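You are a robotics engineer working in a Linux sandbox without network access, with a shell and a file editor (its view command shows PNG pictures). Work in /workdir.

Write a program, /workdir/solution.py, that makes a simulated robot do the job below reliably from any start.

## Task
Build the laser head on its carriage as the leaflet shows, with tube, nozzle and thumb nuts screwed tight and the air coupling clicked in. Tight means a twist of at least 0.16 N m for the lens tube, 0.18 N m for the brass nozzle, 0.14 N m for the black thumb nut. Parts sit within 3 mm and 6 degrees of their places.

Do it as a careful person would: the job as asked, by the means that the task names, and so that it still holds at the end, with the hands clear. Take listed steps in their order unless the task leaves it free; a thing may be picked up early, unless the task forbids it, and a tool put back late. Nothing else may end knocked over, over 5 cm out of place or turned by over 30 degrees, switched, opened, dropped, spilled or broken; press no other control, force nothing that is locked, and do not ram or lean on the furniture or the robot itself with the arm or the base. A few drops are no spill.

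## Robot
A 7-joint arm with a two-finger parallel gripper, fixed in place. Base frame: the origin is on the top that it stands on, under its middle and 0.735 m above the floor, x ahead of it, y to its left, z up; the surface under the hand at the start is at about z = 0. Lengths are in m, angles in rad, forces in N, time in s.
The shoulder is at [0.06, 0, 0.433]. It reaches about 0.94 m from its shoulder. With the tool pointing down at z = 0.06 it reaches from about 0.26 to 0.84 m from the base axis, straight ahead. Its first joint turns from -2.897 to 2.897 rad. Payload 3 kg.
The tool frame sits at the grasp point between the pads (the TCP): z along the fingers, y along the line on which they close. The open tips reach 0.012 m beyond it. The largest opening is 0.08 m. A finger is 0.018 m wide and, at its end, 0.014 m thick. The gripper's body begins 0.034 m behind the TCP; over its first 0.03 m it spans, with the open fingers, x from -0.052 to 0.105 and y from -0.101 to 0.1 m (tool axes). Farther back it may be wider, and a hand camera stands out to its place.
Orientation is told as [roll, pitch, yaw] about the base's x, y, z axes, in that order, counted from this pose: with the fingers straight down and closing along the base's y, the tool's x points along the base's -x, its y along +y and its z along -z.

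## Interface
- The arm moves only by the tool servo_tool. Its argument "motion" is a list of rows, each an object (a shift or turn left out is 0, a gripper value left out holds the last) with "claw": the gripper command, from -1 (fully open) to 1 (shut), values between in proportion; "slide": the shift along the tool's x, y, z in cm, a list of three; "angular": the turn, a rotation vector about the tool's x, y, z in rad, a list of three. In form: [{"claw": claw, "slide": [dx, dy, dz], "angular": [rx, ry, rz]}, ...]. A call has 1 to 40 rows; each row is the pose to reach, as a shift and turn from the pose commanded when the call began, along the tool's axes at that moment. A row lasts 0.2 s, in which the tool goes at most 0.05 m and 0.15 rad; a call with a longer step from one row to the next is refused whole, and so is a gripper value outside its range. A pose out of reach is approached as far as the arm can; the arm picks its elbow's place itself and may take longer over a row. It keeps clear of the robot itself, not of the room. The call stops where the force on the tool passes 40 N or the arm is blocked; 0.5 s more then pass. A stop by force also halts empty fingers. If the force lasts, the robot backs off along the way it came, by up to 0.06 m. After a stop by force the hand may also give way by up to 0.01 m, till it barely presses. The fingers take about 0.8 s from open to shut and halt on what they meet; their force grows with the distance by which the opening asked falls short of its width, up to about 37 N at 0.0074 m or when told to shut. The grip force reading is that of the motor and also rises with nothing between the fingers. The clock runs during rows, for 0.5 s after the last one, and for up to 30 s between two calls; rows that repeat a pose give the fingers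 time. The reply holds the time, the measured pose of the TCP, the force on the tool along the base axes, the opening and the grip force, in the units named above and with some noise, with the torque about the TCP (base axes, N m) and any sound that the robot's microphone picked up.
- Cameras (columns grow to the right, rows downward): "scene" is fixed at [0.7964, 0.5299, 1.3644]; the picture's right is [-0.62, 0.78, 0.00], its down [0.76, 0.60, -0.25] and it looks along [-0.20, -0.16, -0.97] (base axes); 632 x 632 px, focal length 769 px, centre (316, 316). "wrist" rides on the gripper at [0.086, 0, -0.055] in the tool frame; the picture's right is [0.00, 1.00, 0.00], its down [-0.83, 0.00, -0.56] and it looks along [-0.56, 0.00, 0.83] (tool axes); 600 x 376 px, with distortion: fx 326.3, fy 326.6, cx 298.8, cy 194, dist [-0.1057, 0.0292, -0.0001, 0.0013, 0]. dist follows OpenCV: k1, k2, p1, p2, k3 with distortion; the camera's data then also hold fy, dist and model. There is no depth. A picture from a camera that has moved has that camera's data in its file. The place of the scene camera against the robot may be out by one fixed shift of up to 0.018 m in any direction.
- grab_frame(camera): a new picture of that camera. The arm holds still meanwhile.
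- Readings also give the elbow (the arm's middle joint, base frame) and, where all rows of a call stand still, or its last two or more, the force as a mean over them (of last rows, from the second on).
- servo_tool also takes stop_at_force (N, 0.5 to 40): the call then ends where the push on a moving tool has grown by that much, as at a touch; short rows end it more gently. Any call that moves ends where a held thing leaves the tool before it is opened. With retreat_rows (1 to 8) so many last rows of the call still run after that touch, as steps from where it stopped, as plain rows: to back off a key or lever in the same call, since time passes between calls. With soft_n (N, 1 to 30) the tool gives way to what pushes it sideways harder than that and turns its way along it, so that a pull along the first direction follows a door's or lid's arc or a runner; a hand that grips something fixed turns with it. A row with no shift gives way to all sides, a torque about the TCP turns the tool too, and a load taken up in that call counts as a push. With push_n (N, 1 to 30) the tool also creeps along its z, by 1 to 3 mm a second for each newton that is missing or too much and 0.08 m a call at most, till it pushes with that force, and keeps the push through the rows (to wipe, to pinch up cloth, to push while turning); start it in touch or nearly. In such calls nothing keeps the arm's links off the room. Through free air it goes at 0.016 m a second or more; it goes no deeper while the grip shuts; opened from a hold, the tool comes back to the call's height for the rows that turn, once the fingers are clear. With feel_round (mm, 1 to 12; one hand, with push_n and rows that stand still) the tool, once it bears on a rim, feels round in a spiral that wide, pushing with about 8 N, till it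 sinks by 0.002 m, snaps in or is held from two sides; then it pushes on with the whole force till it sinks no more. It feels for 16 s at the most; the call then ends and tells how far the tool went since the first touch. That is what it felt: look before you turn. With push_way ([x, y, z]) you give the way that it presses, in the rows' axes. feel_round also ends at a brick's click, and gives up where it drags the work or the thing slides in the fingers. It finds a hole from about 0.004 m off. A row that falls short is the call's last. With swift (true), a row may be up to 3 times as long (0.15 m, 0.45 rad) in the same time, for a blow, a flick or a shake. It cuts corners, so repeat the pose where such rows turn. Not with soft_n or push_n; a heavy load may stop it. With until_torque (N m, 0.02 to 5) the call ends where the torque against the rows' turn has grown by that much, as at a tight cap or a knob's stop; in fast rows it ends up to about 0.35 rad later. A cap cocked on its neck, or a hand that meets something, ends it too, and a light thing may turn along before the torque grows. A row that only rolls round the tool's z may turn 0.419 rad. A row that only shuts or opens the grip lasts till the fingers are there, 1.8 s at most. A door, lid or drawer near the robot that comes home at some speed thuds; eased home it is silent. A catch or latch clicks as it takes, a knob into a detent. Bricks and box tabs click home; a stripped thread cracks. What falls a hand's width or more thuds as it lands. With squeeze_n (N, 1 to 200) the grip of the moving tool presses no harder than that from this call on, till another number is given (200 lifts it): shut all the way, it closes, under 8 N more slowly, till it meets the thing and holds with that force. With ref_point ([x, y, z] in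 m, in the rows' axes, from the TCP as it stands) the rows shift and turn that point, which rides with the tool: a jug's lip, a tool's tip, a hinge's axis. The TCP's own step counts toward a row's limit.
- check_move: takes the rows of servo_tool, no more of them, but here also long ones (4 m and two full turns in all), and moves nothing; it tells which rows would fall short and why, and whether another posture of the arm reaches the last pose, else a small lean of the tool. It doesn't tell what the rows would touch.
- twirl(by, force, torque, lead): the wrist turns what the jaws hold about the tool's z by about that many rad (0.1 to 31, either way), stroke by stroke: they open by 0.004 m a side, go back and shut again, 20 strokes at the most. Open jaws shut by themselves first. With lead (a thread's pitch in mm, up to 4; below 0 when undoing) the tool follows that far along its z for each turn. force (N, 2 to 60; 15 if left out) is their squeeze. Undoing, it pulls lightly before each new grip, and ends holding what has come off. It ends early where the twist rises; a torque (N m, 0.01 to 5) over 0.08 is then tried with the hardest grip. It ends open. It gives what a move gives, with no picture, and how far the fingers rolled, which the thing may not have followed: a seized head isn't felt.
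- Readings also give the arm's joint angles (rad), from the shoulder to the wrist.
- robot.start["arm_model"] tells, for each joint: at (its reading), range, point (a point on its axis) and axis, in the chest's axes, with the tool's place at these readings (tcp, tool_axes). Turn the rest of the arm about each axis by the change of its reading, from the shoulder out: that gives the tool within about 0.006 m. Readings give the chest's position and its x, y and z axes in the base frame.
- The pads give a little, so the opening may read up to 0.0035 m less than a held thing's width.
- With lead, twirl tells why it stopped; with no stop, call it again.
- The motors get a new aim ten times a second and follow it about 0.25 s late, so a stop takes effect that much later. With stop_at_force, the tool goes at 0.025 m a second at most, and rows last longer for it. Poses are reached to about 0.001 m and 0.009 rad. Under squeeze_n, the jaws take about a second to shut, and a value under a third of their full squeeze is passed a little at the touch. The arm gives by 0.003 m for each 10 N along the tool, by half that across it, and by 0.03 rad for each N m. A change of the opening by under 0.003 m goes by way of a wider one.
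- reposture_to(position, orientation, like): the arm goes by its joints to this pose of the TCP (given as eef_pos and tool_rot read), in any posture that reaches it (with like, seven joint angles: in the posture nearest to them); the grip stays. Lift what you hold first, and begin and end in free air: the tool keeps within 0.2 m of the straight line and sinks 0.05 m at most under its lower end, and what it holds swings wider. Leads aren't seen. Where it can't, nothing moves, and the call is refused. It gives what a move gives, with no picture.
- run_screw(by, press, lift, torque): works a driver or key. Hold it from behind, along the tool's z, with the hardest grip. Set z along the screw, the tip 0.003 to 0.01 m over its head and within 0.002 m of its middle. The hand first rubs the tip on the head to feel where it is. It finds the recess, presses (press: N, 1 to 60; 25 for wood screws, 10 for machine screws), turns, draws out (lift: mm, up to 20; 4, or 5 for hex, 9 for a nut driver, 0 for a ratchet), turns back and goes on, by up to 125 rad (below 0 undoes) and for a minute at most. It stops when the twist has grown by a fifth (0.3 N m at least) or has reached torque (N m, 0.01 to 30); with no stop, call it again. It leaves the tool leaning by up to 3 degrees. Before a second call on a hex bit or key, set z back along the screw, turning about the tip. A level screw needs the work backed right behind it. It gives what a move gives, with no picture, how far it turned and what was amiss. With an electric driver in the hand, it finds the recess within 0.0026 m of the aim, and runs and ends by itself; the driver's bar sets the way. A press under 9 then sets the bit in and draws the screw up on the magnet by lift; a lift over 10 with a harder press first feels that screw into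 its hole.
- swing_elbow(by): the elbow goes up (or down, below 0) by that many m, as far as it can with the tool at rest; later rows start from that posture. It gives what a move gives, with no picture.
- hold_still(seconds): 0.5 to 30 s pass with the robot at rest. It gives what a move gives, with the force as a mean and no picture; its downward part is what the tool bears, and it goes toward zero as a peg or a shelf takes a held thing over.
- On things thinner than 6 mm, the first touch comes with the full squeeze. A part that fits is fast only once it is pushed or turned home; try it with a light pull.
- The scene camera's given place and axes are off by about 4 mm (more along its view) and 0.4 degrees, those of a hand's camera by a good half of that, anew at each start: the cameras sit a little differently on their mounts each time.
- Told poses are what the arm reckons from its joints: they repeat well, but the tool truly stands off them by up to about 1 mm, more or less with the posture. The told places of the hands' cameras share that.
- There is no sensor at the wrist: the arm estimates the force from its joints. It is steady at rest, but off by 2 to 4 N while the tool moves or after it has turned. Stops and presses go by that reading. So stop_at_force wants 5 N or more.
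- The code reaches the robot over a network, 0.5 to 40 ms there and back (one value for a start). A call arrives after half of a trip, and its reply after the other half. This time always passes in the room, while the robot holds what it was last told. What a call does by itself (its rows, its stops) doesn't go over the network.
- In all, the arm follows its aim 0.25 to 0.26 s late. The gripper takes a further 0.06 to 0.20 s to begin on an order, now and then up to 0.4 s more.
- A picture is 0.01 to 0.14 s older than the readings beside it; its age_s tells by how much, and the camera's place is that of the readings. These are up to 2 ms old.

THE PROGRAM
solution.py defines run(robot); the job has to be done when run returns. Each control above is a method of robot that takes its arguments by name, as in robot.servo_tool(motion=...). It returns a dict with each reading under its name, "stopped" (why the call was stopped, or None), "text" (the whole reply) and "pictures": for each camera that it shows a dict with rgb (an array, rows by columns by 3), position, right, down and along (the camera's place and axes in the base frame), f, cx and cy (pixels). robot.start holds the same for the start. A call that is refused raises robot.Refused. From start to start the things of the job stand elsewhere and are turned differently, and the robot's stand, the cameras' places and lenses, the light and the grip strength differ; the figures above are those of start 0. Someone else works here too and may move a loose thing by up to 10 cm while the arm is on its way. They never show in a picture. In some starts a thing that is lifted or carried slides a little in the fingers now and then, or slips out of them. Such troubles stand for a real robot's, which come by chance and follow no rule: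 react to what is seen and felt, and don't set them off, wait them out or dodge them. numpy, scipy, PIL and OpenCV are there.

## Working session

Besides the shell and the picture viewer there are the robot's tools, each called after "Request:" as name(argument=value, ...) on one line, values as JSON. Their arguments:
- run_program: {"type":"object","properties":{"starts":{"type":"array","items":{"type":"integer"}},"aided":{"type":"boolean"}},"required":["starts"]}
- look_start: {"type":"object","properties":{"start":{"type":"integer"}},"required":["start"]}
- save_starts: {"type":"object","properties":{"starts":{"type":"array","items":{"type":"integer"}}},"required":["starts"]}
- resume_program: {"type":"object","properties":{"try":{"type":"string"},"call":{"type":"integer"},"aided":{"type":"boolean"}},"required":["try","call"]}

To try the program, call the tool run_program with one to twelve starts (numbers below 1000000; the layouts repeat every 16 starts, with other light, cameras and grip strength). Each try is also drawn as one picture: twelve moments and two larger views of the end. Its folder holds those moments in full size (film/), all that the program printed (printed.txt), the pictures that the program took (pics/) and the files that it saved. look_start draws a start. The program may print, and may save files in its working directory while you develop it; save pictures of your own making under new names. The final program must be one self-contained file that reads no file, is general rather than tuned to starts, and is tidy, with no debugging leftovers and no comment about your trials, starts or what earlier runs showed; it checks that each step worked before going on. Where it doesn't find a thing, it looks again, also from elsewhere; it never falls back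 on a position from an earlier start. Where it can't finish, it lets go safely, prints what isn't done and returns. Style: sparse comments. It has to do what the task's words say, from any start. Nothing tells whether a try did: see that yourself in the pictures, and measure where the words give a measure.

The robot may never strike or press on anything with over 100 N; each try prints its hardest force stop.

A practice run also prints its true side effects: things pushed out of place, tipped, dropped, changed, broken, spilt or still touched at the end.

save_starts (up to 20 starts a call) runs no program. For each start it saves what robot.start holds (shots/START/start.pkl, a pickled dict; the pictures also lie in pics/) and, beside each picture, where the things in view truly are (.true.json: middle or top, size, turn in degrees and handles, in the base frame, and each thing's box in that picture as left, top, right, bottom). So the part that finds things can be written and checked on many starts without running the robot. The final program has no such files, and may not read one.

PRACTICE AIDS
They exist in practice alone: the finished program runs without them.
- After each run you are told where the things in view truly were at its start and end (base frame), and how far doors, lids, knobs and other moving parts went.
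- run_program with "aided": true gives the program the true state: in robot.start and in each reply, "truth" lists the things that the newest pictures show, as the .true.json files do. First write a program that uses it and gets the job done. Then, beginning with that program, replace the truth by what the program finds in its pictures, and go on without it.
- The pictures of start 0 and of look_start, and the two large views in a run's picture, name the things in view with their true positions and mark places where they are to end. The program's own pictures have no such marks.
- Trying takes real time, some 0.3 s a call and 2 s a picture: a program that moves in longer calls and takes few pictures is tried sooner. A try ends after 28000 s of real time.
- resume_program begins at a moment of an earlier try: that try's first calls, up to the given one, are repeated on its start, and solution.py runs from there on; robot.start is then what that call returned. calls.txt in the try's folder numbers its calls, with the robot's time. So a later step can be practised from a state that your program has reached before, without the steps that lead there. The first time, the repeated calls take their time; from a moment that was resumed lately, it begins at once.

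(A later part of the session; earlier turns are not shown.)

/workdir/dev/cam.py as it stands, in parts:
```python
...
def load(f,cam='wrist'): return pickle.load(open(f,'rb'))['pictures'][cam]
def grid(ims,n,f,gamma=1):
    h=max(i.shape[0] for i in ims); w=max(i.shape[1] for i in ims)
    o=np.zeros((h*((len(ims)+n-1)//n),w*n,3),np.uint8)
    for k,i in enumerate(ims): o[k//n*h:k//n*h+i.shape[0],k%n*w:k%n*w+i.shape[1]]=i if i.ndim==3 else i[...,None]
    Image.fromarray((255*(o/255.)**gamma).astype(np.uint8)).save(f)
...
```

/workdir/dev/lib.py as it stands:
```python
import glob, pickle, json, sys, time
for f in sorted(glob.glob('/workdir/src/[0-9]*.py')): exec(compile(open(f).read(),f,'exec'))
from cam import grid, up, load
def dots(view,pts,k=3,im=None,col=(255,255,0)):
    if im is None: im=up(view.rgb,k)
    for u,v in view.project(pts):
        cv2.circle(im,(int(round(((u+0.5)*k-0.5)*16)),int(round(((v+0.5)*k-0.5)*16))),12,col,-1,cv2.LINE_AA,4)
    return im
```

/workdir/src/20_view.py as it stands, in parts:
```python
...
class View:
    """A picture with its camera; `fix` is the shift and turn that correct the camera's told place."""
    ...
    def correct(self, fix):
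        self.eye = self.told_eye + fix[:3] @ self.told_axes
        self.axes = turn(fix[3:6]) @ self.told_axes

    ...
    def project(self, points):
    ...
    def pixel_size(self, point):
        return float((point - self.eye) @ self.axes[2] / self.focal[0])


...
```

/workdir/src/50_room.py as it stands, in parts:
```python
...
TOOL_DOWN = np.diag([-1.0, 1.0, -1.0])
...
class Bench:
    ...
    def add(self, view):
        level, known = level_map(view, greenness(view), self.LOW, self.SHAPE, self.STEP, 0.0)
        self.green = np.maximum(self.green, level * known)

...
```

```bash
cd /workdir && ls runs/010_start10 runs/010_start12 shots/0 shots/0/pics; cat runs/010_start12/log.txt | cut -c1-260 | head -60; cat dev/cam.py; cat shots/0/pics/*scene*.true.json | head -40
```

```text
runs/010_start10:
cal.pkl
calls.txt
film
film.png
g0002.pkl
g0004.pkl
g0007.pkl
g0010.pkl
g0011.pkl
g0013.pkl
g0016.pkl
g0018.pkl
g0020.pkl
g0022.pkl
g0024.pkl
g0026.pkl
g0028.pkl
g0030.pkl
g0032.pkl
g0034.pkl
g0036.pkl
g0038.pkl
g0040.pkl
g0042.pkl
g0044.pkl
log.txt
pics
printed.txt
solution.py

runs/010_start12:
cal.pkl
calls.txt
film
film.png
g0002.pkl
g0004.pkl
g0007.pkl
g0009.pkl
g0010.pkl
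g0013.pkl
g0016.pkl
g0018.pkl
g0020.pkl
g0022.pkl
g0024.pkl
g0026.pkl
g0028.pkl
g0030.pkl
g0032.pkl
g0034.pkl
g0036.pkl
g0038.pkl
g0040.pkl
g0042.pkl
log.txt
pics
printed.txt
solution.py

shots/0:
pics
start.pkl

shots/0/pics:
000_scene.json
000_scene.png
000_scene.true.json
000_wrist.json
000_wrist.png
000_wrist.true.json
  #1 servo 13  4.0 [0.4492, 0.2422, 0.1873] [-0.002, -0.001, -1.133] F [1.0, 0.9, -0.4] o 0.0799 0.0 
  #2 picture wrist cal
  #3 servo 16  8.1 [0.455, 0.1752, 0.1459] [0.0, 0.002, 0.419] F [0.1, 0.2, 1.0] o 0.0799 0.1 
  #4 picture wrist cal
  #5 servo 16  11.9 [0.489, 0.1622, 0.1459] [0.004, 0.002, 1.992] F [0.2, -0.8, 2.5] o 0.0799 0.0 
  #6 swing 0 {'by': 0.2} 13.4 [0.4894, 0.1621, 0.1461] [0.002, 0.0, 1.99] F [0.5, -0.8, 3.0] o 0.0799 0.0 ['out of reach, approached as far as the arm can: row 1']
  #7 picture wrist cal
  #8 servo 16  17.3 [0.5028, 0.1963, 0.1465] [0.0, 0.003, -2.725] F [-0.1, -2.4, 2.9] o 0.0799 0.0 
  #9 picture wrist cal
cal [0.4789 0.1856 0.    ] -179.64819437583242 [-0.0012 -0.0018  0.0018  0.0028 -0.0032  0.002 ] [-0.0072 -0.0083 -0.0087  0.      0.      0.    ]
  #10 picture scene scene
  #11 servo 10  20.6 [0.3072, 0.2692, 0.2437] [0.0, 0.003, -2.309] F [0.3, -0.6, 2.7] o 0.0799 0.1 
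  #12 swing 0 {'by': 0.2} 21.5 [0.3072, 0.2692, 0.2437] [0.0, 0.003, -2.309] F [0.4, -0.8, 2.6] o 0.0799 0.1 ['out of reach, approached as far as the arm can: row 1']
  #13 picture wrist wide
  #14 servo 10  24.1 [0.4514, 0.4737, 0.2437] [-0.004, 0.0, -2.266] F [1.8, -1.7, 1.8] o 0.0799 0.1 
  #15 swing 0 {'by': 0.2} 25.4 [0.4516, 0.4734, 0.244] [-0.004, 0.0, -2.266] F [1.3, -0.2, 2.5] o 0.0799 0.2 ['out of reach, approached as far as the arm can: row 1']
  #16 picture wrist wide
  #17 servo 16  29.2 [0.8214, 0.2174, 0.2439] [0.002, 0.0, 2.499] F [-1.1, -1.0, 2.3] o 0.0799 0.0 
  #18 picture wrist wide
  #19 servo 14  32.7 [0.4651, 0.0634, 0.0952] [0.002, 0.0, 2.26] F [0.3, -0.9, 2.6] o 0.0799 0.0 
  #20 picture wrist near lens tube
  #21 servo 10  35.3 [0.7237, 0.1283, 0.0819] [0.0, 0.0, 2.293] F [-0.2, -1.5, 2.8] o 0.0799 0.0 
  #22 picture wrist near red seal ring
  #23 servo 12  38.3 [0.4038, 0.0694, 0.0947] [-0.003, -0.002, 2.302] F [0.5, -0.9, 2.2] o 0.0799 0.0 
  #24 picture wrist near red dot pointer
  #25 servo 9  40.7 [0.5945, 0.1585, 0.0856] [0.0, -0.002, 2.388] F [0.5, -2.2, 2.1] o 0.0799 0.1 
  #26 picture wrist near mounted lens
  #27 servo 13  43.9 [0.3686, 0.1309, 0.0842] [0.0, -0.003, 2.501] F [0.3, -2.5, 2.8] o 0.0799 0.1 
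  #28 picture wrist near black thumb nut
  #29 servo 16  47.8 [0.6799, 0.2715, 0.0966] [-0.004, 0.002, 2.51] F [0.5, -1.2, 2.9] o 0.0799 0.1 
  #30 picture wrist near blue mirror slide
  #31 servo 6  49.6 [0.5788, 0.2409, 0.0825] [-0.002, 0.002, 2.54] F [0.4, -0.9, 2.1] o 0.0799 0.1 
  #32 picture wrist near steel spacer
no outlook {'name': 'white guide wheel', 'centre': [0.164, 0.054, 0.006], 'size': [0.03, 0.03, 0.011], 'yaw': 85.0, 'tilt': 0, 'foot_top_z': [0.0, 0.011]}
  #33 servo 3  50.9 [0.566, 0.288, 0.0827] [0.0, 0.002, 2.62] F [0.0, -1.9, 2.4] o 0.0799 0.1 
  #34 picture wrist near steel spacer
  #35 servo 13  54.2 [0.3673, 0.2051, 0.0986] [-0.001, 0.004, 2.691] F [1.6, -1.5, 2.0] o 0.0799 0.1 
  #36 picture wrist near brass nozzle
  #37 servo 6  56.0 [0.401, 0.2904, 0.0837] [-0.002, -0.003, 2.801] F [0.1, -1.1, 2.9] o 0.0799 0.0 
  #38 picture wrist near white guide wheel
  #39 servo 8  58.2 [0.2307, 0.1997, 0.0905] [0.004, 0.297, 2.897] F [0.6, -1.6, 2.6] o 0.0799 0.1 
  #40 picture wrist near air coupling
  #41 servo 7  60.2 [0.2078, 0.2536, 0.0845] [0.002, 0.007, -3.131] F [1.1, -1.8, 3.1] o 0.0799 0.0 
  #42 picture wrist near black thumb nut
import numpy as np, cv2, pickle
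from PIL import Image
def K(p): return np.array([[p['f'],0,p['cx']],[0,p.get('fy',p['f']),p['cy']],[0,0,1.]])
def RC(p):
    M=np.array([p['right'],p['down'],p['along']],float); u,s,v=np.linalg.svd(M); return u@v
def proj(p,X):
    X=np.asarray(X,float); c=(X.reshape(-1,3)-p['position'])@RC(p).T
    return cv2.projectPoints(c,np.zeros(3),np.zeros(3),K(p),np.array(p.get('dist',np.zeros(5)),float))[0].reshape(X.shape[:-1]+(2,))
def ray(p,uv):
    n=cv2.undistortPoints(np.array(uv,float).reshape(-1,1,2),K(p),np.array(p.get('dist',np.zeros(5)),float)).reshape(-1,2)
    return np.c_[n,np.ones(len(n))]@RC(p)
def hit(p,uv,z):
    d=ray(p,uv); return p['position']+d*((z-p['position'][2])/d[:,2])[:,None]
def ortho(p,c,half,res,z,yaw=0):
    g=np.arange(-half,half+res/2,res); u,v=np.meshgrid(g,-g)
    X=np.stack([c[0]+u*np.cos(yaw)-v*np.sin(yaw),c[1]+u*np.sin(yaw)+v*np.cos(yaw),0*u+z],-1)
    m=proj(p,X).astype(np.float32)
    return cv2.remap(p['rgb'],m[...,0],m[...,1],cv2.INTER_CUBIC)
def load(f,cam='wrist'): return pickle.load(open(f,'rb'))['pictures'][cam]
def grid(ims,n,f,gamma=1):
    h=max(i.shape[0] for i in ims); w=max(i.shape[1] for i in ims)
    o=np.zeros((h*((len(ims)+n-1)//n),w*n,3),np.uint8)
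    for k,i in enumerate(ims): o[k//n*h:k//n*h+i.shape[0],k%n*w:k%n*w+i.shape[1]]=i if i.ndim==3 else i[...,None]
    Image.fromarray((255*(o/255.)**gamma).astype(np.uint8)).save(f)
def up(im,k): return cv2.resize(np.ascontiguousarray(im),None,fx=k,fy=k,interpolation=cv2.INTER_CUBIC)
{"time_s": 0.0, "things": [{"name": "blue mirror slide", "centre": [0.863, 0.255, 0.018], "size": [0.012, 0.03, 0.036], "yaw": 167.0, "tilt": 0, "foot_top_z": [0.0, 0.036], "box": [161, 436, 178, 455]}, {"name": "red dot pointer", "centre": [0.336, 0.062, 0.017], "size": [0.012, 0.012, 0.034], "yaw": -136.0, "tilt": 0, "foot_top_z": [0.0, 0.034], "box": [270, 159, 277, 172]}, {"name": "mounted lens", "centre": [0.581, 0.026, 0.008], "size": [0.02, 0.02, 0.015], "yaw": -67.0, "tilt": 0, "foot_top_z": [0.0, 0.015], "box": [172, 245, 183, 257]}, {"name": "red seal ring", "centre": [0.719, 0.129, 0.004], "size": [0.025, 0.025, 0.008], "yaw": -10.0, "tilt": 0, "foot_top_z": [0.0, 0.009], "box": [163, 333, 177, 348]}, {"name": "steel spacer", "centre": [0.361, 0.235, 0.005], "size": [0.016, 0.016, 0.01], "yaw": -43.0, "tilt": 0, "foot_top_z": [0.0, 0.01], "box": [333, 225, 341, 235]}, {"name": "white guide wheel", "centre": [0.457, 0.327, 0.006], "size": [0.03, 0.03, 0.011], "yaw": -147.0, "tilt": 0, "foot_top_z": [0.0, 0.011], "box": [336, 289, 352, 305]}, {"name": "steel spacer", "centre": [0.299, 0.364, 0.005], "size": [0.016, 0.016, 0.01], "yaw": 93.0, "tilt": 0, "foot_top_z": [0.0, 0.01], "box": [406, 241, 415, 251]}, {"name": "white guide wheel", "centre": [0.296, -0.068, 0.006], "size": [0.03, 0.03, 0.011], "yaw": -62.0, "tilt": 0, "foot_top_z": [0.0, 0.011], "box": [228, 108, 244, 123]}, {"name": "air coupling", "centre": [0.192, 0.199, 0.015], "size": [0.015, 0.015, 0.029], "yaw": 179.0,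 "tilt": 0, "foot_top_z": [0.0, 0.029], "box": [372, 146, 380, 158]}, {"name": "lens tube", "centre": [0.73, 0.033, 0.018], "size": [0.03, 0.03, 0.036], "yaw": 34.0, "tilt": 0, "foot_top_z": [0.0, 0.036], "box": [116, 302, 136, 322]}, {"name": "brass nozzle", "centre": [0.652, 0.178, 0.021], "size": [0.035, 0.035, 0.041], "yaw": 165.0, "tilt": 0, "foot_top_z": [0.0, 0.041], "box": [204, 318, 224, 338]}, {"name": "black thumb nut", "centre": [0.471, 0.012, 0.007], "size": [0.024, 0.024, 0.013], "yaw": -43.0, "tilt": 0, "foot_top_z": [0.0, 0.013], "box": [203, 197, 216, 211]}, {"name": "black thumb nut", "centre": [0.205, 0.382, 0.007], "size": [0.024, 0.024, 0.013], "yaw": 122.0, "tilt": 0, "foot_top_z": [0.0, 0.013], "box": [441, 207, 455, 221]}, {"name": "drilled block", "centre": [0.26, 0.04, 0.008], "size": [0.096, 0.044, 0.016], "yaw": 180.0, "tilt": 0, "foot_top_z": [0.0, 0.016], "box": [267, 109, 313, 158]}]}
```

View /workdir/start0/pics/000_scene.png

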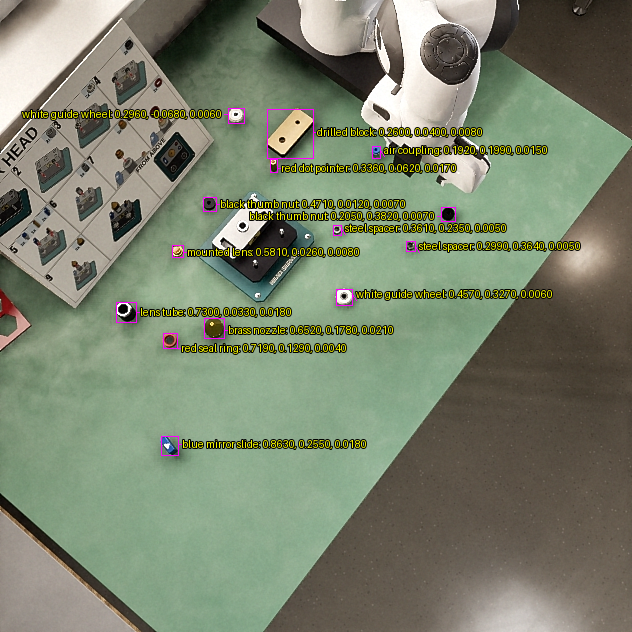

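Request:
run_program(starts=[0,1,3,5,6,7,8,9,11,13,15,18], aided=true)

```text
start 0: the program ran to its end; ended at 75 s after 46 calls; force stops 0; side effects: none; picture: runs/011_start0/film.png
truly, at the start (base frame, m): blue mirror slide middle [0.863, 0.255, 0.018], turned 167.0 degrees; red dot pointer middle [0.336, 0.062, 0.017], turned -136.0 degrees; mounted lens middle [0.581, 0.026, 0.008], turned -67.0 degrees; red seal ring middle [0.719, 0.129, 0.004], turned -10.0 degrees; steel spacer middle [0.361, 0.235, 0.005], turned -43.0 degrees; white guide wheel middle [0.457, 0.327, 0.006], turned -147.0 degrees; steel spacer middle [0.299, 0.364, 0.005], turned 93.0 degrees; white guide wheel middle [0.296, -0.068, 0.006], turned -62.0 degrees; air coupling middle [0.192, 0.199, 0.015], turned 179.0 degrees; lens tube middle [0.73, 0.033, 0.018], turned 34.0 degrees; brass nozzle middle [0.652, 0.178, 0.021], turned 165.0 degrees; black thumb nut middle [0.471, 0.012, 0.007], turned -43.0 degrees; black thumb nut middle [0.205, 0.382, 0.007], turned 122.0 degrees; drilled block middle [0.26, 0.04, 0.008], turned 180.0 degrees
truly, at the end (base frame, m): blue mirror slide middle [0.863, 0.255, 0.018], turned 167.0 degrees; red dot pointer middle [0.336, 0.062, 0.017], turned -136.0 degrees; mounted lens middle [0.581, 0.026, 0.008], turned -67.0 degrees; red seal ring middle [0.719, 0.129, 0.004], turned -10.0 degrees; steel spacer middle [0.361, 0.235, 0.005], turned -43.0 degrees; white guide wheel middle [0.457, 0.327, 0.006], turned -147.0 degrees; steel spacer middle [0.299, 0.364, 0.005], turned 93.0 degrees; white guide wheel middle [0.296, -0.068, 0.006], turned -62.0 degrees; air coupling middle [0.192, 0.199, 0.015],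 turned 179.0 degrees; lens tube middle [0.73, 0.033, 0.018], turned 34.0 degrees; brass nozzle middle [0.652, 0.178, 0.021], turned 165.0 degrees; black thumb nut middle [0.471, 0.012, 0.007], turned -43.0 degrees; black thumb nut middle [0.205, 0.382, 0.007], turned 122.0 degrees; drilled block middle [0.26, 0.04, 0.008], turned 180.0 degrees

start 1: the program ran to its end; ended at 60 s after 44 calls; force stops 0; side effects: none; picture: runs/011_start1/film.png
truly, at the start (base frame, m): blue mirror slide middle [0.09, 0.31, 0.018], turned 82.0 degrees; red dot pointer middle [0.694, 0.038, 0.017], turned -20.0 degrees; mounted lens middle [0.244, 0.337, 0.008], turned 52.0 degrees; red seal ring middle [0.362, 0.301, 0.004], turned 40.0 degrees; steel spacer middle [0.775, 0.333, 0.005], turned 164.0 degrees; white guide wheel middle [0.632, 0.19, 0.006], turned 83.0 degrees; steel spacer middle [0.465, 0.092, 0.005], turned -115.0 degrees; white guide wheel middle [0.45, 0.341, 0.006], turned -28.0 degrees; air coupling middle [0.576, 0.213, 0.015], turned -78.0 degrees; lens tube middle [0.646, 0.247, 0.018], turned 115.0 degrees; brass nozzle middle [0.256, 0.002, 0.021], turned -42.0 degrees; black thumb nut middle [0.708, 0.232, 0.007], turned -21.0 degrees; black thumb nut middle [0.564, 0.061, 0.007], turned -29.0 degrees; leaflet middle [0.402, 0.485, 0.133], turned 1.0 degrees
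truly, at the end (base frame, m): blue mirror slide middle [0.09, 0.31, 0.018], turned 82.0 degrees; red dot pointer middle [0.694, 0.038, 0.017], turned -20.0 degrees; mounted lens middle [0.244, 0.337, 0.008], turned 52.0 degrees; red seal ring middle [0.362, 0.301, 0.004], turned 40.0 degrees; steel spacer middle [0.775, 0.333, 0.005], turned 164.0 degrees; white guide wheel middle [0.632, 0.19, 0.006], turned 83.0 degrees; steel spacer middle [0.465, 0.092, 0.005], turned -115.0 degrees; white guide wheel middle [0.45, 0.341, 0.006], turned -28.0 degrees; air coupling middle [0.576, 0.213, 0.015], turned -78.0 degrees; lens tube middle [0.6, 0.27, 0.018], turned 121.0 degrees; brass nozzle middle [0.256, 0.002, 0.021], turned -42.0 degrees; black thumb nut middle [0.708, 0.232, 0.007], turned -21.0 degrees; black thumb nut middle [0.564, 0.061, 0.007], turned -29.0 degrees; red offcut middle [0.01, 0.52, 0.003], turned -9.0 degrees; leaflet middle [0.402, 0.485, 0.133], turned 1.0 degrees

start 3: the program crashed; ended at 36 s after 17 calls; force stops 0; side effects: none; picture: runs/011_start3/film.png
truly, at the start (base frame, m): blue mirror slide middle [0.715, -0.404, 0.018], turned -121.0 degrees; red dot pointer middle [0.487, 0.059, 0.017], turned 69.0 degrees; mounted lens middle [0.396, -0.406, 0.008], turned -147.0 degrees; red seal ring middle [0.73, -0.463, 0.004], turned 101.0 degrees; steel spacer middle [0.425, -0.19, 0.005], turned 94.0 degrees; white guide wheel middle [0.358, -0.329, 0.006], turned -61.0 degrees; steel spacer middle [0.327, -0.225, 0.005], turned 44.0 degrees; white guide wheel middle [0.697, -0.313, 0.006], turned -37.0 degrees; air coupling middle [0.147, -0.19, 0.015], turned 10.0 degrees; lens tube middle [0.553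, -0.34, 0.018], turned -140.0 degrees; brass nozzle middle [0.613, -0.149, 0.021], turned 173.0 degrees; black thumb nut middle [0.283, -0.273, 0.007], turned -6.0 degrees; black thumb nut middle [0.368, -0.148, 0.007], turned -124.0 degrees; leaflet middle [0.281, -0.481, 0.133], turned 134.0 degrees; drilled block middle [0.248, -0.191, 0.008], turned 135.0 degrees
truly, at the end (base frame, m): blue mirror slide middle [0.715, -0.404, 0.018], turned -121.0 degrees; red dot pointer middle [0.487, 0.059, 0.017], turned 69.0 degrees; red seal ring middle [0.73, -0.463, 0.004], turned 101.0 degrees; steel spacer middle [0.425, -0.19, 0.005], turned 94.0 degrees; steel spacer middle [0.327, -0.225, 0.005], turned 44.0 degrees; white guide wheel middle [0.697, -0.313, 0.006], turned -37.0 degrees; air coupling middle [0.147, -0.19, 0.015], turned 10.0 degrees; lens tube middle [0.553, -0.34, 0.018], turned -140.0 degrees; brass nozzle middle [0.613, -0.149, 0.021], turned 173.0 degrees; black thumb nut middle [0.283, -0.273, 0.007], turned -6.0 degrees; black thumb nut middle [0.368, -0.148, 0.007], turned -124.0 degrees; leaflet middle [0.281, -0.481, 0.133], turned 134.0 degrees
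Traceback (most recent call last):
  File "solution.py", line 837, in run
    robot.tag='near '+p.t['name']; c.travel(g); c.arm.look()
                                   ~~~~~~~~^^^
  File "solution.py", line 695, in travel
    if arm.follow(self.route(goal, width, pace), opening):
                  ~~~~~~~~~~^^^^^^^^^^^^^^^^^^^
  File "solution.py", line 687, in route
    raise Trouble("there is no clear way")
<run_path>.Trouble: there is no clear way

start 5: the program ran to its end; ended at 64 s after 42 calls; force stops 0; side effects: none; picture: runs/011_start5/film.png
truly, at the start (base frame, m): blue mirror slide middle [0.469, 0.36, 0.018], turned 21.0 degrees; red dot pointer middle [0.547, 0.246, 0.017], turned -35.0 degrees; red seal ring middle [0.117, 0.352, 0.004], turned 106.0 degrees; steel spacer middle [0.462, 0.467, 0.005], turned -132.0 degrees; white guide wheel middle [0.746, 0.215, 0.006], turned -83.0 degrees; steel spacer middle [0.523, 0.197, 0.005], turned 78.0 degrees; white guide wheel middle [0.665, 0.163, 0.006], turned 45.0 degrees; air coupling middle [0.635, 0.327, 0.015], turned -23.0 degrees; lens tube middle [0.252, 0.221, 0.018], turned 87.0 degrees; brass nozzle middle [0.353, 0.205, 0.021], turned -41.0 degrees; black thumb nut middle [0.534, 0.342, 0.007], turned -117.0 degrees; black thumb nut middle [0.688, 0.358, 0.007], turned 144.0 degrees
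truly, at the end (base frame, m): blue mirror slide middle [0.469, 0.36, 0.018], turned 21.0 degrees; red dot pointer middle [0.547, 0.246, 0.017], turned -35.0 degrees; mounted lens middle [0.348, 0.107, 0.008], turned 3.0 degrees; red seal ring middle [0.117, 0.352, 0.004], turned 106.0 degrees; steel spacer middle [0.462, 0.467, 0.005], turned -132.0 degrees; white guide wheel middle [0.746, 0.215, 0.006], turned -83.0 degrees; steel spacer middle [0.523, 0.197, 0.005], turned 78.0 degrees; white guide wheel middle [0.665, 0.163, 0.006], turned 45.0 degrees; air coupling middle [0.635, 0.327, 0.015], turned -23.0 degrees; lens tube middle [0.252, 0.221, 0.018], turned 87.0 degrees; brass nozzle middle [0.353, 0.205, 0.021], turned -41.0 degrees; black thumb nut middle [0.534, 0.342, 0.007], turned -117.0 degrees; black thumb nut middle [0.688, 0.358, 0.007], turned 144.0 degrees; leaflet middle [0.36, 0.602, 0.133], turned -1.0 degrees; red offcut middle [-0.09, 0.62, 0.003], turned -9.0 degrees

start 6: the program ran to its end; ended at 66 s after 44 calls; force stops 0; side effects: none; picture: runs/011_start6/film.png
truly, at the start (base frame, m): blue mirror slide middle [0.741, 0.232, 0.018], turned -168.0 degrees; red dot pointer middle [0.425, -0.065, 0.017], turned 24.0 degrees; mounted lens middle [0.63, 0.025, 0.008], turned 125.0 degrees; red seal ring middle [0.644, 0.384, 0.004], turned -105.0 degrees; steel spacer middle [0.451, -0.041, 0.005], turned -80.0 degrees; white guide wheel middle [0.371, -0.034, 0.006], turned -162.0 degrees; steel spacer middle [0.297, 0.057, 0.005], turned 170.0 degrees; white guide wheel middle [0.576, -0.052, 0.006], turned -106.0 degrees; air coupling middle [0.246, -0.078, 0.015], turned -13.0 degrees; lens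 tube middle [0.358, 0.267, 0.018], turned 79.0 degrees; brass nozzle middle [0.49, 0.214, 0.021], turned -155.0 degrees; black thumb nut middle [0.398, 0.038, 0.007], turned 79.0 degrees; black thumb nut middle [0.206, -0.18, 0.007], turned -174.0 degrees; leaflet middle [0.734, -0.12, 0.133], turned -132.0 degrees; drilled block middle [0.438, -0.141, 0.008], turned -135.0 degrees
truly, at the end (base frame, m): blue mirror slide middle [0.741, 0.232, 0.018], turned -168.0 degrees; red dot pointer middle [0.425, -0.065, 0.017], turned 24.0 degrees; mounted lens middle [0.63, 0.025, 0.008], turned 125.0 degrees; red seal ring middle [0.644, 0.384, 0.004], turned -105.0 degrees; steel spacer middle [0.451, -0.041, 0.005], turned -80.0 degrees; white guide wheel middle [0.371, -0.034, 0.006], turned -162.0 degrees; steel spacer middle [0.297, 0.057, 0.005], turned 170.0 degrees; white guide wheel middle [0.576, -0.052, 0.006], turned -106.0 degrees; lens tube middle [0.358, 0.267, 0.018], turned 79.0 degrees; brass nozzle middle [0.49, 0.214, 0.021], turned -155.0 degrees; black thumb nut middle [0.398, 0.038, 0.007], turned 79.0 degrees; drilled block middle [0.438, -0.141, 0.008], turned -135.0 degrees

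start 7: the program ran to its end; ended at 60 s after 44 calls; force stops 0; side effects: none; picture: runs/011_start7/film.png
truly, at the start (base frame, m): blue mirror slide middle [0.369, 0.585, 0.018], turned 77.0 degrees; red dot pointer middle [0.172, 0.373, 0.017], turned 50.0 degrees; mounted lens middle [0.249, 0.739, 0.008], turned 73.0 degrees; red seal ring middle [0.26, 0.586, 0.004], turned -122.0 degrees; steel spacer middle [0.377, 0.104, 0.005], turned 39.0 degrees; white guide wheel middle [0.243, 0.288, 0.006], turned -133.0 degrees; steel spacer middle [0.461, 0.18, 0.005], turned -35.0 degrees; white guide wheel middle [0.357, 0.533, 0.006], turned -86.0 degrees; air coupling middle [0.255, 0.164, 0.015], turned 101.0 degrees; lens tube middle [0.432, 0.729, 0.018], turned -64.0 degrees; brass nozzle middle [0.236, 0.653, 0.021], turned -11.0 degrees; black thumb nut middle [0.259, 0.12, 0.007], turned 139.0 degrees; black thumb nut middle [0.222, 0.502, 0.007], turned 84.0 degrees
truly, at the end (base frame, m): blue mirror slide middle [0.369, 0.585, 0.018], turned 77.0 degrees; red dot pointer middle [0.172, 0.373, 0.017], turned 50.0 degrees; mounted lens middle [0.249, 0.739, 0.008], turned 73.0 degrees; red seal ring middle [0.26, 0.586, 0.004], turned -122.0 degrees; white guide wheel middle [0.243, 0.288, 0.006], turned -133.0 degrees; lens tube middle [0.432, 0.729, 0.018], turned -64.0 degrees; brass nozzle middle [0.236, 0.653, 0.021], turned -11.0 degrees; black thumb nut middle [0.222, 0.502, 0.007], turned 84.0 degrees; red offcut middle [0.62, 0.89, 0.003], turned -99.0 degrees; leaflet middle [0.593, 0.459, 0.133], turned -88.0 degrees

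start 8: the program ran to its end; ended at 65 s after 44 calls; force stops 0; side effects: none; picture: runs/011_start8/film.png
truly, at the start (base frame, m): blue mirror slide middle [0.65, 0.282, 0.018], turned -20.0 degrees; red dot pointer middle [0.558, 0.002, 0.017], turned 108.0 degrees; mounted lens middle [0.762, 0.313, 0.008], turned -30.0 degrees; red seal ring middle [0.502, 0.318, 0.004], turned 68.0 degrees; steel spacer middle [0.544, 0.043, 0.005], turned -173.0 degrees; white guide wheel middle [0.661, 0.033, 0.006], turned 177.0 degrees; steel spacer middle [0.391, -0.089, 0.005], turned 102.0 degrees; white guide wheel middle [0.422, 0.208, 0.006], turned 122.0 degrees; air coupling middle [0.697, 0.269, 0.015], turned -119.0 degrees; lens tube middle [0.509, 0.212, 0.018], turned 168.0 degrees; brass nozzle middle [0.737, 0.396, 0.021], turned 111.0 degrees; black thumb nut middle [0.319, 0.088, 0.007], turned -3.0 degrees; black thumb nut middle [0.47, 0.152, 0.007], turned -171.0 degrees
truly, at the end (base frame, m): blue mirror slide middle [0.65, 0.282, 0.018], turned -20.0 degrees; red dot pointer middle [0.558, 0.002, 0.017], turned 108.0 degrees; mounted lens middle [0.762, 0.313, 0.008], turned -30.0 degrees; red seal ring middle [0.502, 0.318, 0.004], turned 68.0 degrees; steel spacer middle [0.544, 0.043, 0.005], turned -173.0 degrees; white guide wheel middle [0.661, 0.033, 0.006], turned 177.0 degrees; white guide wheel middle [0.422, 0.208, 0.006], turned 122.0 degrees; air coupling middle [0.697, 0.269, 0.015], turned -119.0 degrees; lens tube middle [0.509, 0.212, 0.018], turned 168.0 degrees; brass nozzle middle [0.737, 0.396, 0.021], turned 111.0 degrees; drilled block middle [0.509, -0.071, 0.008], turned -135.0 degrees

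start 9: the program crashed; ended at 30 s after 19 calls; force stops 0; side effects: none; picture: runs/011_start9/film.png
truly, at the start (base frame, m): blue mirror slide middle [0.49, 0.593, 0.018], turned -31.0 degrees; red dot pointer middle [0.454, 0.241, 0.017], turned -132.0 degrees; mounted lens middle [0.599, 0.526, 0.008], turned -92.0 degrees; red seal ring middle [0.585, 0.33, 0.004], turned -11.0 degrees; steel spacer middle [0.2, 0.101, 0.005], turned -36.0 degrees; white guide wheel middle [0.278, 0.234, 0.006], turned -121.0 degrees; steel spacer middle [0.345, -0.06, 0.005], turned 142.0 degrees; white guide wheel middle [0.212, 0.388, 0.006], turned -57.0 degrees; air coupling middle [0.54, 0.37, 0.015], turned -45.0 degrees; lens tube middle [0.359, 0.472, 0.018], turned 125.0 degrees; brass nozzle middle [0.444, 0.442, 0.021], turned 9.0 degrees; black thumb nut middle [0.115, 0.396, 0.007], turned -115.0 degrees; black thumb nut middle [0.333, 0.387, 0.007], turned -147.0 degrees; leaflet middle [0.552, 0.088, 0.133], turned -135.0 degrees; drilled block middle [0.297, 0.071, 0.008], turned -135.0 degrees
truly, at the end (base frame, m): blue mirror slide middle [0.49, 0.593, 0.018], turned -31.0 degrees; red dot pointer middle [0.454, 0.241, 0.017], turned -132.0 degrees; mounted lens middle [0.599, 0.526, 0.008], turned -92.0 degrees; red seal ring middle [0.585, 0.33, 0.004], turned -11.0 degrees; steel spacer middle [0.2, 0.101, 0.005], turned -36.0 degrees; white guide wheel middle [0.278, 0.234, 0.006], turned -121.0 degrees; white guide wheel middle [0.212, 0.388, 0.006], turned -57.0 degrees; air coupling middle [0.54, 0.37, 0.015], turned -45.0 degrees; lens tube middle [0.359, 0.472, 0.018], turned 125.0 degrees; brass nozzle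 middle [0.444, 0.442, 0.021], turned 9.0 degrees; black thumb nut middle [0.115, 0.396, 0.007], turned -115.0 degrees; black thumb nut middle [0.333, 0.387, 0.007], turned -147.0 degrees
Traceback (most recent call last):
  File "solution.py", line 837, in run
    robot.tag='near '+p.t['name']; c.travel(g); c.arm.look()
                                   ~~~~~~~~^^^
  File "solution.py", line 695, in travel
    if arm.follow(self.route(goal, width, pace), opening):
                  ~~~~~~~~~~^^^^^^^^^^^^^^^^^^^
  File "solution.py", line 687, in route
    raise Trouble("there is no clear way")
<run_path>.Trouble: there is no clear way

start 11: the program ran to its end; ended at 91 s after 50 calls; force stops 0; side effects: none; picture: runs/011_start11/film.png
truly, at the start (base frame, m): blue mirror slide middle [0.62, 0.473, 0.018], turned -53.0 degrees; red dot pointer middle [0.181, -0.043, 0.017], turned 70.0 degrees; mounted lens middle [0.495, 0.405, 0.008], turned 49.0 degrees; red seal ring middle [0.592, 0.515, 0.004], turned -44.0 degrees; steel spacer middle [0.172, 0.142, 0.005], turned 21.0 degrees; white guide wheel middle [0.297, 0.211, 0.006], turned 19.0 degrees; steel spacer middle [0.226, 0.367, 0.005], turned -68.0 degrees; white guide wheel middle [0.339, 0.318, 0.006], turned -23.0 degrees; air coupling middle [0.489, 0.08, 0.015], turned -44.0 degrees; lens tube middle [0.59, 0.186, 0.018], turned 128.0 degrees; brass nozzle middle [0.365, 0.41, 0.021], turned 166.0 degrees; black thumb nut middle [0.414, 0.095, 0.007], turned 84.0 degrees; black thumb nut middle [0.253, 0.163, 0.007], turned 33.0 degrees; leaflet middle [0.609, -0.024, 0.133], turned -133.0 degrees
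truly, at the end (base frame, m): blue mirror slide middle [0.62, 0.473, 0.018], turned -53.0 degrees; mounted lens middle [0.495, 0.405, 0.008], turned 49.0 degrees; red seal ring middle [0.592, 0.515, 0.004], turned -44.0 degrees; white guide wheel middle [0.297, 0.211, 0.006], turned 19.0 degrees; steel spacer middle [0.226, 0.367, 0.005], turned -68.0 degrees; white guide wheel middle [0.339, 0.318, 0.006], turned -23.0 degrees; air coupling middle [0.489, 0.08, 0.015], turned -44.0 degrees; lens tube middle [0.59, 0.186, 0.018], turned 128.0 degrees; brass nozzle middle [0.365, 0.41, 0.021], turned 166.0 degrees; black thumb nut middle [0.414, 0.095, 0.007], turned 84.0 degrees; drilled block middle [0.368, 0.0, 0.008], turned -135.0 degrees

start 13: the program ran to its end; ended at 73 s after 44 calls; force stops 0; side effects: none; picture: runs/011_start13/film.png
truly, at the start (base frame, m): blue mirror slide middle [0.676, -0.455, 0.018], turned 102.0 degrees; red dot pointer middle [0.316, -0.433, 0.017], turned -164.0 degrees; mounted lens middle [0.719, -0.329, 0.008], turned -98.0 degrees; red seal ring middle [0.599, -0.447, 0.004], turned -166.0 degrees; steel spacer middle [0.287, -0.06, 0.005], turned -41.0 degrees; white guide wheel middle [0.369, -0.135, 0.006], turned 104.0 degrees; steel spacer middle [0.286, -0.234, 0.005], turned -22.0 degrees; white guide wheel middle [0.588, -0.326, 0.006], turned 123.0 degrees; air coupling middle [0.499, -0.214, 0.015], turned 107.0 degrees; lens tube middle [0.779, -0.258, 0.018], turned -180.0 degrees; brass nozzle middle [0.618, -0.508, 0.021], turned 44.0 degrees; black thumb nut middle [0.096, -0.158, 0.007], turned -158.0 degrees; black thumb nut middle [0.458, 0.036, 0.007], turned -92.0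 degrees
truly, at the end (base frame, m): blue mirror slide middle [0.676, -0.455, 0.018], turned 102.0 degrees; red dot pointer middle [0.316, -0.433, 0.017], turned -164.0 degrees; mounted lens middle [0.719, -0.329, 0.008], turned -98.0 degrees; red seal ring middle [0.599, -0.447, 0.004], turned -166.0 degrees; steel spacer middle [0.287, -0.06, 0.005], turned -41.0 degrees; white guide wheel middle [0.369, -0.135, 0.006], turned 104.0 degrees; steel spacer middle [0.286, -0.234, 0.005], turned -22.0 degrees; white guide wheel middle [0.588, -0.326, 0.006], turned 123.0 degrees; air coupling middle [0.499, -0.214, 0.015], turned 107.0 degrees; lens tube middle [0.779, -0.258, 0.018], turned -180.0 degrees; brass nozzle middle [0.618, -0.508, 0.021], turned 44.0 degrees; black thumb nut middle [0.096, -0.158, 0.007], turned -158.0 degrees; black thumb nut middle [0.458, 0.036, 0.007], turned -92.0 degrees; drilled block middle [0.177, -0.191, 0.008], turned 135.0 degrees

start 15: the program crashed; ended at 18 s after 10 calls; force stops 0; side effects: none; picture: runs/011_start15/film.png
truly, at the start (base frame, m): blue mirror slide middle [0.738, 0.323, 0.018], turned 88.0 degrees; red dot pointer middle [0.513, 0.093, 0.017], turned -69.0 degrees; mounted lens middle [0.581, 0.116, 0.008], turned -64.0 degrees; red seal ring middle [0.747, 0.138, 0.004], turned 96.0 degrees; steel spacer middle [0.241, 0.094, 0.005], turned 99.0 degrees; white guide wheel middle [0.384, 0.376, 0.006], turned 95.0 degrees; steel spacer middle [0.399, 0.111, 0.005], turned -56.0 degrees; white guide wheel middle [0.413, 0.304, 0.006], turned -129.0 degrees; air coupling middle [0.457, 0.219, 0.023], turned 104.0 degrees; lens tube middle [0.622, 0.453, 0.018],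 turned -65.0 degrees; brass nozzle middle [0.6, 0.349, 0.021], turned -71.0 degrees; black thumb nut middle [0.439, 0.47, 0.007], turned -140.0 degrees; black thumb nut middle [0.492, 0.433, 0.007], turned -174.0 degrees; drilled block middle [0.31, 0.14, 0.008], turned 180.0 degrees; leaflet middle [0.454, -0.056, 0.133], turned 179.0 degrees
truly, at the end (base frame, m): blue mirror slide middle [0.738, 0.323, 0.018], turned 88.0 degrees; red dot pointer middle [0.513, 0.093, 0.017], turned -69.0 degrees; mounted lens middle [0.581, 0.116, 0.008], turned -64.0 degrees; red seal ring middle [0.747, 0.138, 0.004], turned 96.0 degrees; steel spacer middle [0.241, 0.094, 0.005], turned 99.0 degrees; white guide wheel middle [0.384, 0.376, 0.006], turned 95.0 degrees; steel spacer middle [0.399, 0.111, 0.005], turned -56.0 degrees; white guide wheel middle [0.413, 0.304, 0.006], turned -129.0 degrees; air coupling middle [0.457, 0.219, 0.023], turned 104.0 degrees; lens tube middle [0.622, 0.453, 0.018], turned -65.0 degrees; brass nozzle middle [0.6, 0.349, 0.021], turned -71.0 degrees; black thumb nut middle [0.439, 0.47, 0.007], turned -140.0 degrees; black thumb nut middle [0.492, 0.433, 0.007], turned -174.0 degrees; drilled block middle [0.31, 0.14, 0.008], turned 180.0 degrees; leaflet middle [0.454, -0.056, 0.133], turned 179.0 degrees
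Traceback (most recent call last):
  File "solution.py", line 825, in run
    sc=c.find_carriage(); robot.tag='cal'; c.calibrate(sc)
                                           ~~~~~~~~~~~^^^^
  File "solution.py", line 785, in calibrate
    raise Trouble("the carriage was not seen clearly")
<run_path>.Trouble: the carriage was not seen clearly

start 18: the program ran to its end; ended at 62 s after 44 calls; force stops 0; side effects: none; picture: runs/011_start18/film.png
truly, at the start (base frame, m): blue mirror slide middle [0.324, 0.727, 0.018], turned 98.0 degrees; red dot pointer middle [0.085, 0.277, 0.017], turned -129.0 degrees; mounted lens middle [0.245, 0.61, 0.008], turned 8.0 degrees; red seal ring middle [0.517, 0.553, 0.004], turned 92.0 degrees; steel spacer middle [0.154, 0.368, 0.005], turned 147.0 degrees; white guide wheel middle [0.012, 0.485, 0.006], turned 87.0 degrees; steel spacer middle [0.275, 0.307, 0.005], turned -71.0 degrees; white guide wheel middle [0.312, 0.629, 0.006], turned 158.0 degrees; air coupling middle [0.356, 0.379, 0.015], turned -166.0 degrees; lens tube middle [0.36, 0.667, 0.018], turned 142.0 degrees; brass nozzle middle [0.373, 0.57, 0.021], turned 154.0 degrees; black thumb nut middle [0.209, 0.383, 0.007], turned -91.0 degrees; black thumb nut middle [0.251, 0.146, 0.007], turned -20.0 degrees; leaflet middle [0.534, 0.342, 0.133], turned -137.0 degrees; drilled block middle [0.191, 0.248, 0.008], turned -135.0 degrees
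truly, at the end (base frame, m): blue mirror slide middle [0.324, 0.727, 0.018], turned 98.0 degrees; mounted lens middle [0.245, 0.61, 0.008], turned 8.0 degrees; red seal ring middle [0.517, 0.553, 0.004], turned 92.0 degrees; steel spacer middle [0.154, 0.368, 0.005], turned 147.0 degrees; white guide wheel middle [0.012, 0.485, 0.006], turned 87.0 degrees; steel spacer middle [0.275, 0.307, 0.005], turned -71.0 degrees; white guide wheel middle [0.312, 0.629, 0.006], turned 158.0 degrees; air coupling middle [0.356, 0.379, 0.015], turned -166.0 degrees; lens tube middle [0.36, 0.667, 0.018], turned 142.0 degrees; brass nozzle middle [0.373, 0.57, 0.021], turned 154.0 degrees; black thumb nut middle [0.209, 0.383, 0.007], turned -91.0 degrees; drilled block middle [0.191, 0.248, 0.008], turned -135.0 degrees
```

```bash
cd /workdir && grep -H '^cal' runs/01[01]_*/log.txt | cut -c1-200; cat runs/011_start15/log.txt | cut -c1-200; tail -5 runs/011_start3/log.txt | cut -c1-200; tail -4 runs/011_start9/log.txt | cut -c1-200
cat > dev/t2.py <<'E'
exec(open('/workdir/dev/lib.py').read())
def tapview(f,fix=None):
    g=pickle.load(open(f,'rb')); s=g['state']
    hand=(np.array(s['eef_pos']),Rotation.from_euler('xyz',s['tool_rot']).as_matrix()@TOOL_DOWN,s['opening']) if g['cam']=='wrist' else None
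    v=View(g['pic'],fix,hand); v.g=g; return v
E
cat >> dev/lib.py <<'E'
def tapview(f,fix=None):
    g=pickle.load(open(f,'rb')); s=g['state']
    hand=(np.array(s['eef_pos']),Rotation.from_euler('xyz',s['tool_rot']).as_matrix()@TOOL_DOWN,s['opening']) if g['cam']=='wrist' else None
    v=View(g['pic'],fix,hand); v.g=g; return v
np.set_printoptions(precision=4,suppress=True,linewidth=200)
E
cd dev; python3 -c "
exec(open('lib.py').read())
fs=sorted(glob.glob('../runs/011_start15/g*.pkl'))
grid([tapview(f).rgb for f in fs],2,'../v/a.png')"
```

```text
runs/010_start10/log.txt:cal [ 0.3143  0.5295 -0.    ] -90.59896387460715 [ 0.0019 -0.0019 -0.0009 -0.0002  0.0058 -0.0057] [ 0.     -0.0062 -0.0037  0.      0.      0.    ]
runs/010_start12/log.txt:cal [0.4789 0.1856 0.    ] -179.64819437583242 [-0.0012 -0.0018  0.0018  0.0028 -0.0032  0.002 ] [-0.0072 -0.0083 -0.0087  0.      0.      0.    ]
runs/011_start0/log.txt:cal [0.481  0.1353 0.    ] 179.84917899252298 [ 0.0002  0.0011 -0.0016 -0.0011 -0.001   0.0007] [ 0.0005 -0.0041 -0.0053  0.      0.      0.    ]
runs/011_start1/log.txt:cal [0.4694 0.2146 0.    ] 0.07090159249317672 [ 0.0015 -0.001   0.0036 -0.0003 -0.0015  0.0017] [-0.0087  0.0017  0.0007  0.      0.      0.    ]
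runs/011_start11/log.txt:cal [0.4563 0.2251 0.    ] -134.99150839997193 [ 0.0004 -0.003  -0.0023 -0.002  -0.0011  0.0033] [-0.0092 -0.012   0.0005  0.      0.      0.    ]
runs/011_start13/log.txt:cal [ 0.3998 -0.2789 -0.    ] 135.06899319828213 [ 0.0003  0.0026 -0.0017  0.0053 -0.0033  0.0002] [ 0.0005  0.0081 -0.0077  0.      0.      0.    ]
runs/011_start18/log.txt:cal [0.2772 0.4715 0.    ] -134.5279964783793 [-0.0029 -0.0004  0.0006 -0.0005 -0.0075  0.0085] [ 0.0101 -0.0018 -0.0068  0.      0.      0.    ]
runs/011_start3/log.txt:cal [ 0.4717 -0.2797 -0.    ] 134.96189193140688 [ 0.0009 -0.0001  0.0006  0.0014 -0.0021 -0.0013] [ 0.0042  0.0045 -0.0114  0.      0.      0.    ]
runs/011_start5/log.txt:cal [0.3698 0.3132 0.    ] 0.11520176942810559 [-0.0008  0.0021 -0.0012  0.0034 -0.0008 -0.0002] [ 0.0035  0.0006 -0.0094  0.      0.      0.    ]
runs/011_start6/log.txt:cal [ 0.5265  0.0829 -0.    ] -135.02902131331842 [-0.0013 -0.0004  0.0006 -0.0001 -0.0029  0.0031] [ 0.0001 -0.0038 -0.0096  0.      0.      0.    ]
runs/011_start7/log.txt:cal [ 0.3142  0.4313 -0.    ] -89.71136598196746 [-0.0016 -0.0009  0.0022  0.0048 -0.0033  0.0035] [ 0.0041 -0.0015 -0.007   0.      0.      0.    ]
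runs/011_start8/log.txt:cal [0.5956 0.1537 0.    ] -134.92896843189197 [ 0.0003 -0.0005 -0.0024  0.0031 -0.0031  0.0001] [-0.0034 -0.004  -0.0063  0.      0.      0.    ]
runs/011_start9/log.txt:cal [ 0.3836  0.2937 -0.    ] -134.7694981307268 [-0.0017 -0.0021  0.0032  0.0039 -0.0009  0.005 ] [-0.0059 -0.0107 -0.0053  0.      0.      0.    ]
  #1 servo 12  3.8 [0.5146, 0.2871, 0.1869] [0.0, -0.005, -1.108] F [-0.5, 1.6, -0.4] o 0.08 0.0 
  #2 picture wrist cal
  #3 servo 16  7.9 [0.5069, 0.2191, 0.1465] [0.0, 0.004, 0.459] F [0.6, 0.7, 2.6] o 0.08 0.1 
  #4 picture wrist cal
  #5 servo 16  11.7 [0.5411, 0.207, 0.1463] [0.0, 0.002, 2.023] F [1.8, 0.6, 6.7] o 0.08 0.0 
  #6 swing 0 {'by': 0.2} 12.7 [0.541, 0.2069, 0.1463] [0.0, 0.002, 2.021] F [2.0, 0.2, 6.5] o 0.08 0.1 ['out of reach, approached as far as the arm can: row 1']
  #7 picture wrist cal
  #8 servo 16  16.5 [0.5533, 0.2425, 0.1461] [0.0, 0.0, -2.681] F [1.3, -0.4, 7.5] o 0.08 0.1 
  #9 swing 0 {'by': 0.2} 18.0 [0.5537, 0.2418, 0.1463] [-0.002, 0.002, -2.683] F [1.6, 0.1, 7.9] o 0.08 0.1 ['out of reach, approached as far as the arm can: row 1']
  #10 picture wrist cal
  #13 picture wrist wide
  #14 servo 11  31.9 [0.6119, -0.1597, 0.2428] [0.005, -0.005, 2.213] F [2.8, 0.0, -1.0] o 0.08 0.2 
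  #15 picture wrist wide
  #16 servo 19  36.4 [0.6078, -0.4153, 0.2431] [-0.002, 0.0, 0.255] F [3.1, -1.1, 0.3] o 0.08 0.0 
  #17 picture wrist wide
  #16 swing 0 {'by': 0.2} 25.8 [0.205, 0.4741, 0.2436] [0.002, -0.002, -1.871] F [-5.2, -5.5, -2.0] o 0.0801 0.1 ['out of reach, approached as far as the arm can: row 1']
  #17 picture wrist wide
  #18 servo 15  29.5 [0.582, 0.61, 0.2437] [-0.003, 0.0, -2.501] F [-7.1, -5.5, -2.4] o 0.0801 0.2 
  #19 picture wrist wide
```

View /workdir/v/a.png

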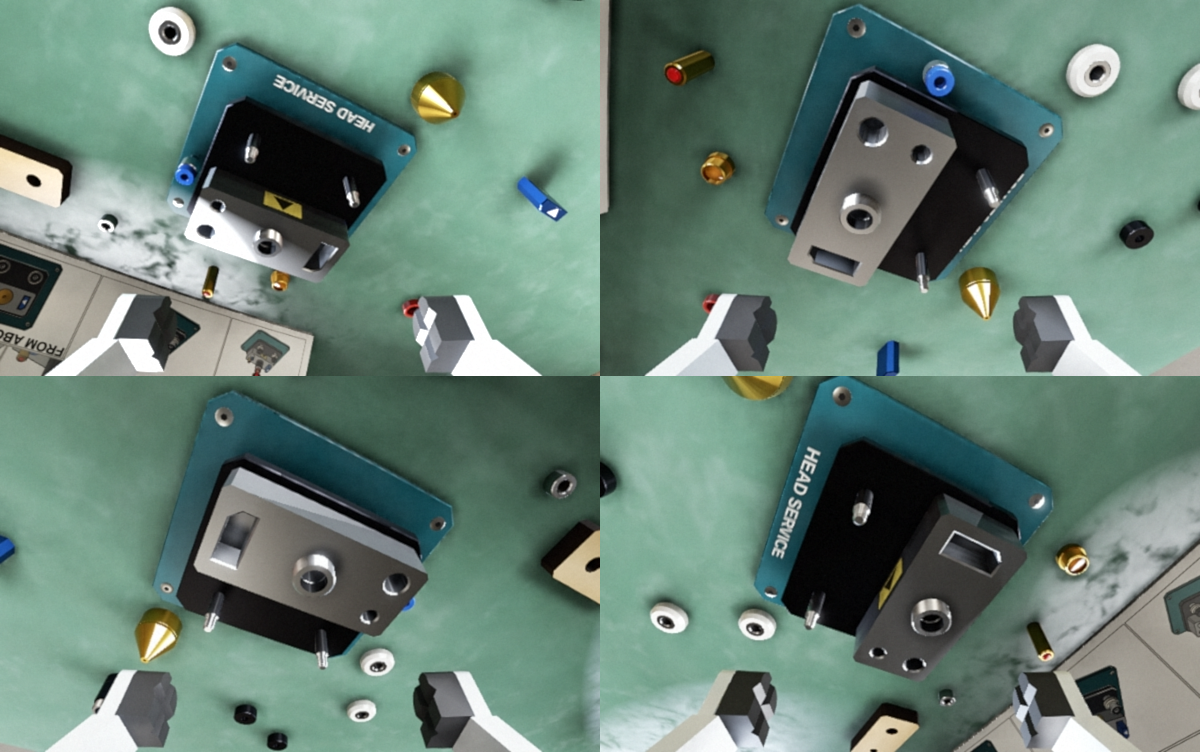

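```bash
cd /workdir/dev && cat >> lib.py <<'E'
import os
NAMES={'steel spacer':'spacer','white guide wheel':'wheel','black thumb nut':'nut','red dot pointer':'pointer','air coupling':'coupling','blue mirror slide':'slide','lens tube':'tube','mounted lens':'lens','red seal ring':'ring','brass nozzle':'nozzle'}
def runviews(d):
    cal=pickle.load(open(d+'/cal.pkl','rb'))
    out=[]
    for f in sorted(glob.glob(d+'/g*.pkl')):
        v=tapview(f); v.correct(cal['fix'] if v.g['cam']=='wrist' else cal['scene_fix']); v.f=f; out.append(v)
    return cal,out
RUNS=[d for d in sorted(glob.glob('/workdir/runs/01[01]_*')) if os.path.exists(d+'/cal.pkl')]
def crop(v,p,half=0.03,n=96):
    c=v.project(np.array(p,float)); s=half/v.pixel_size(np.array(p,float))
    M=np.array([[2*s/n,0,c[0]-s],[0,2*s/n,c[1]-s]])
    return cv2.warpAffine(v.rgb,M,(n,n),flags=cv2.INTER_CUBIC|cv2.WARP_INVERSE_MAP)
E
python3 -c "
exec(open('lib.py').read())
rows={n:[] for n in NAMES}
for d in RUNS:
    cal,vs=runviews(d); seen=set()
    for v in vs:
        if v.g['tag'].startswith('near'):
            n=v.g['tag'][5:]
            ts=[t for t in v.g['truth'] if t['name']==n]
            if not ts or n in seen: continue
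            seen.add(n)
            t=min(ts,key=lambda t:np.linalg.norm(v.project(np.array(t['centre']))-v.centre))
            rows[n].append(crop(v,t['centre'],0.026,110))
ims=[]
for n in rows: ims+= (rows[n]+[np.zeros((110,110,3),np.uint8)]*11)[:11]
grid(ims,11,'../v/a.png')"
```

```text
(no output)
```

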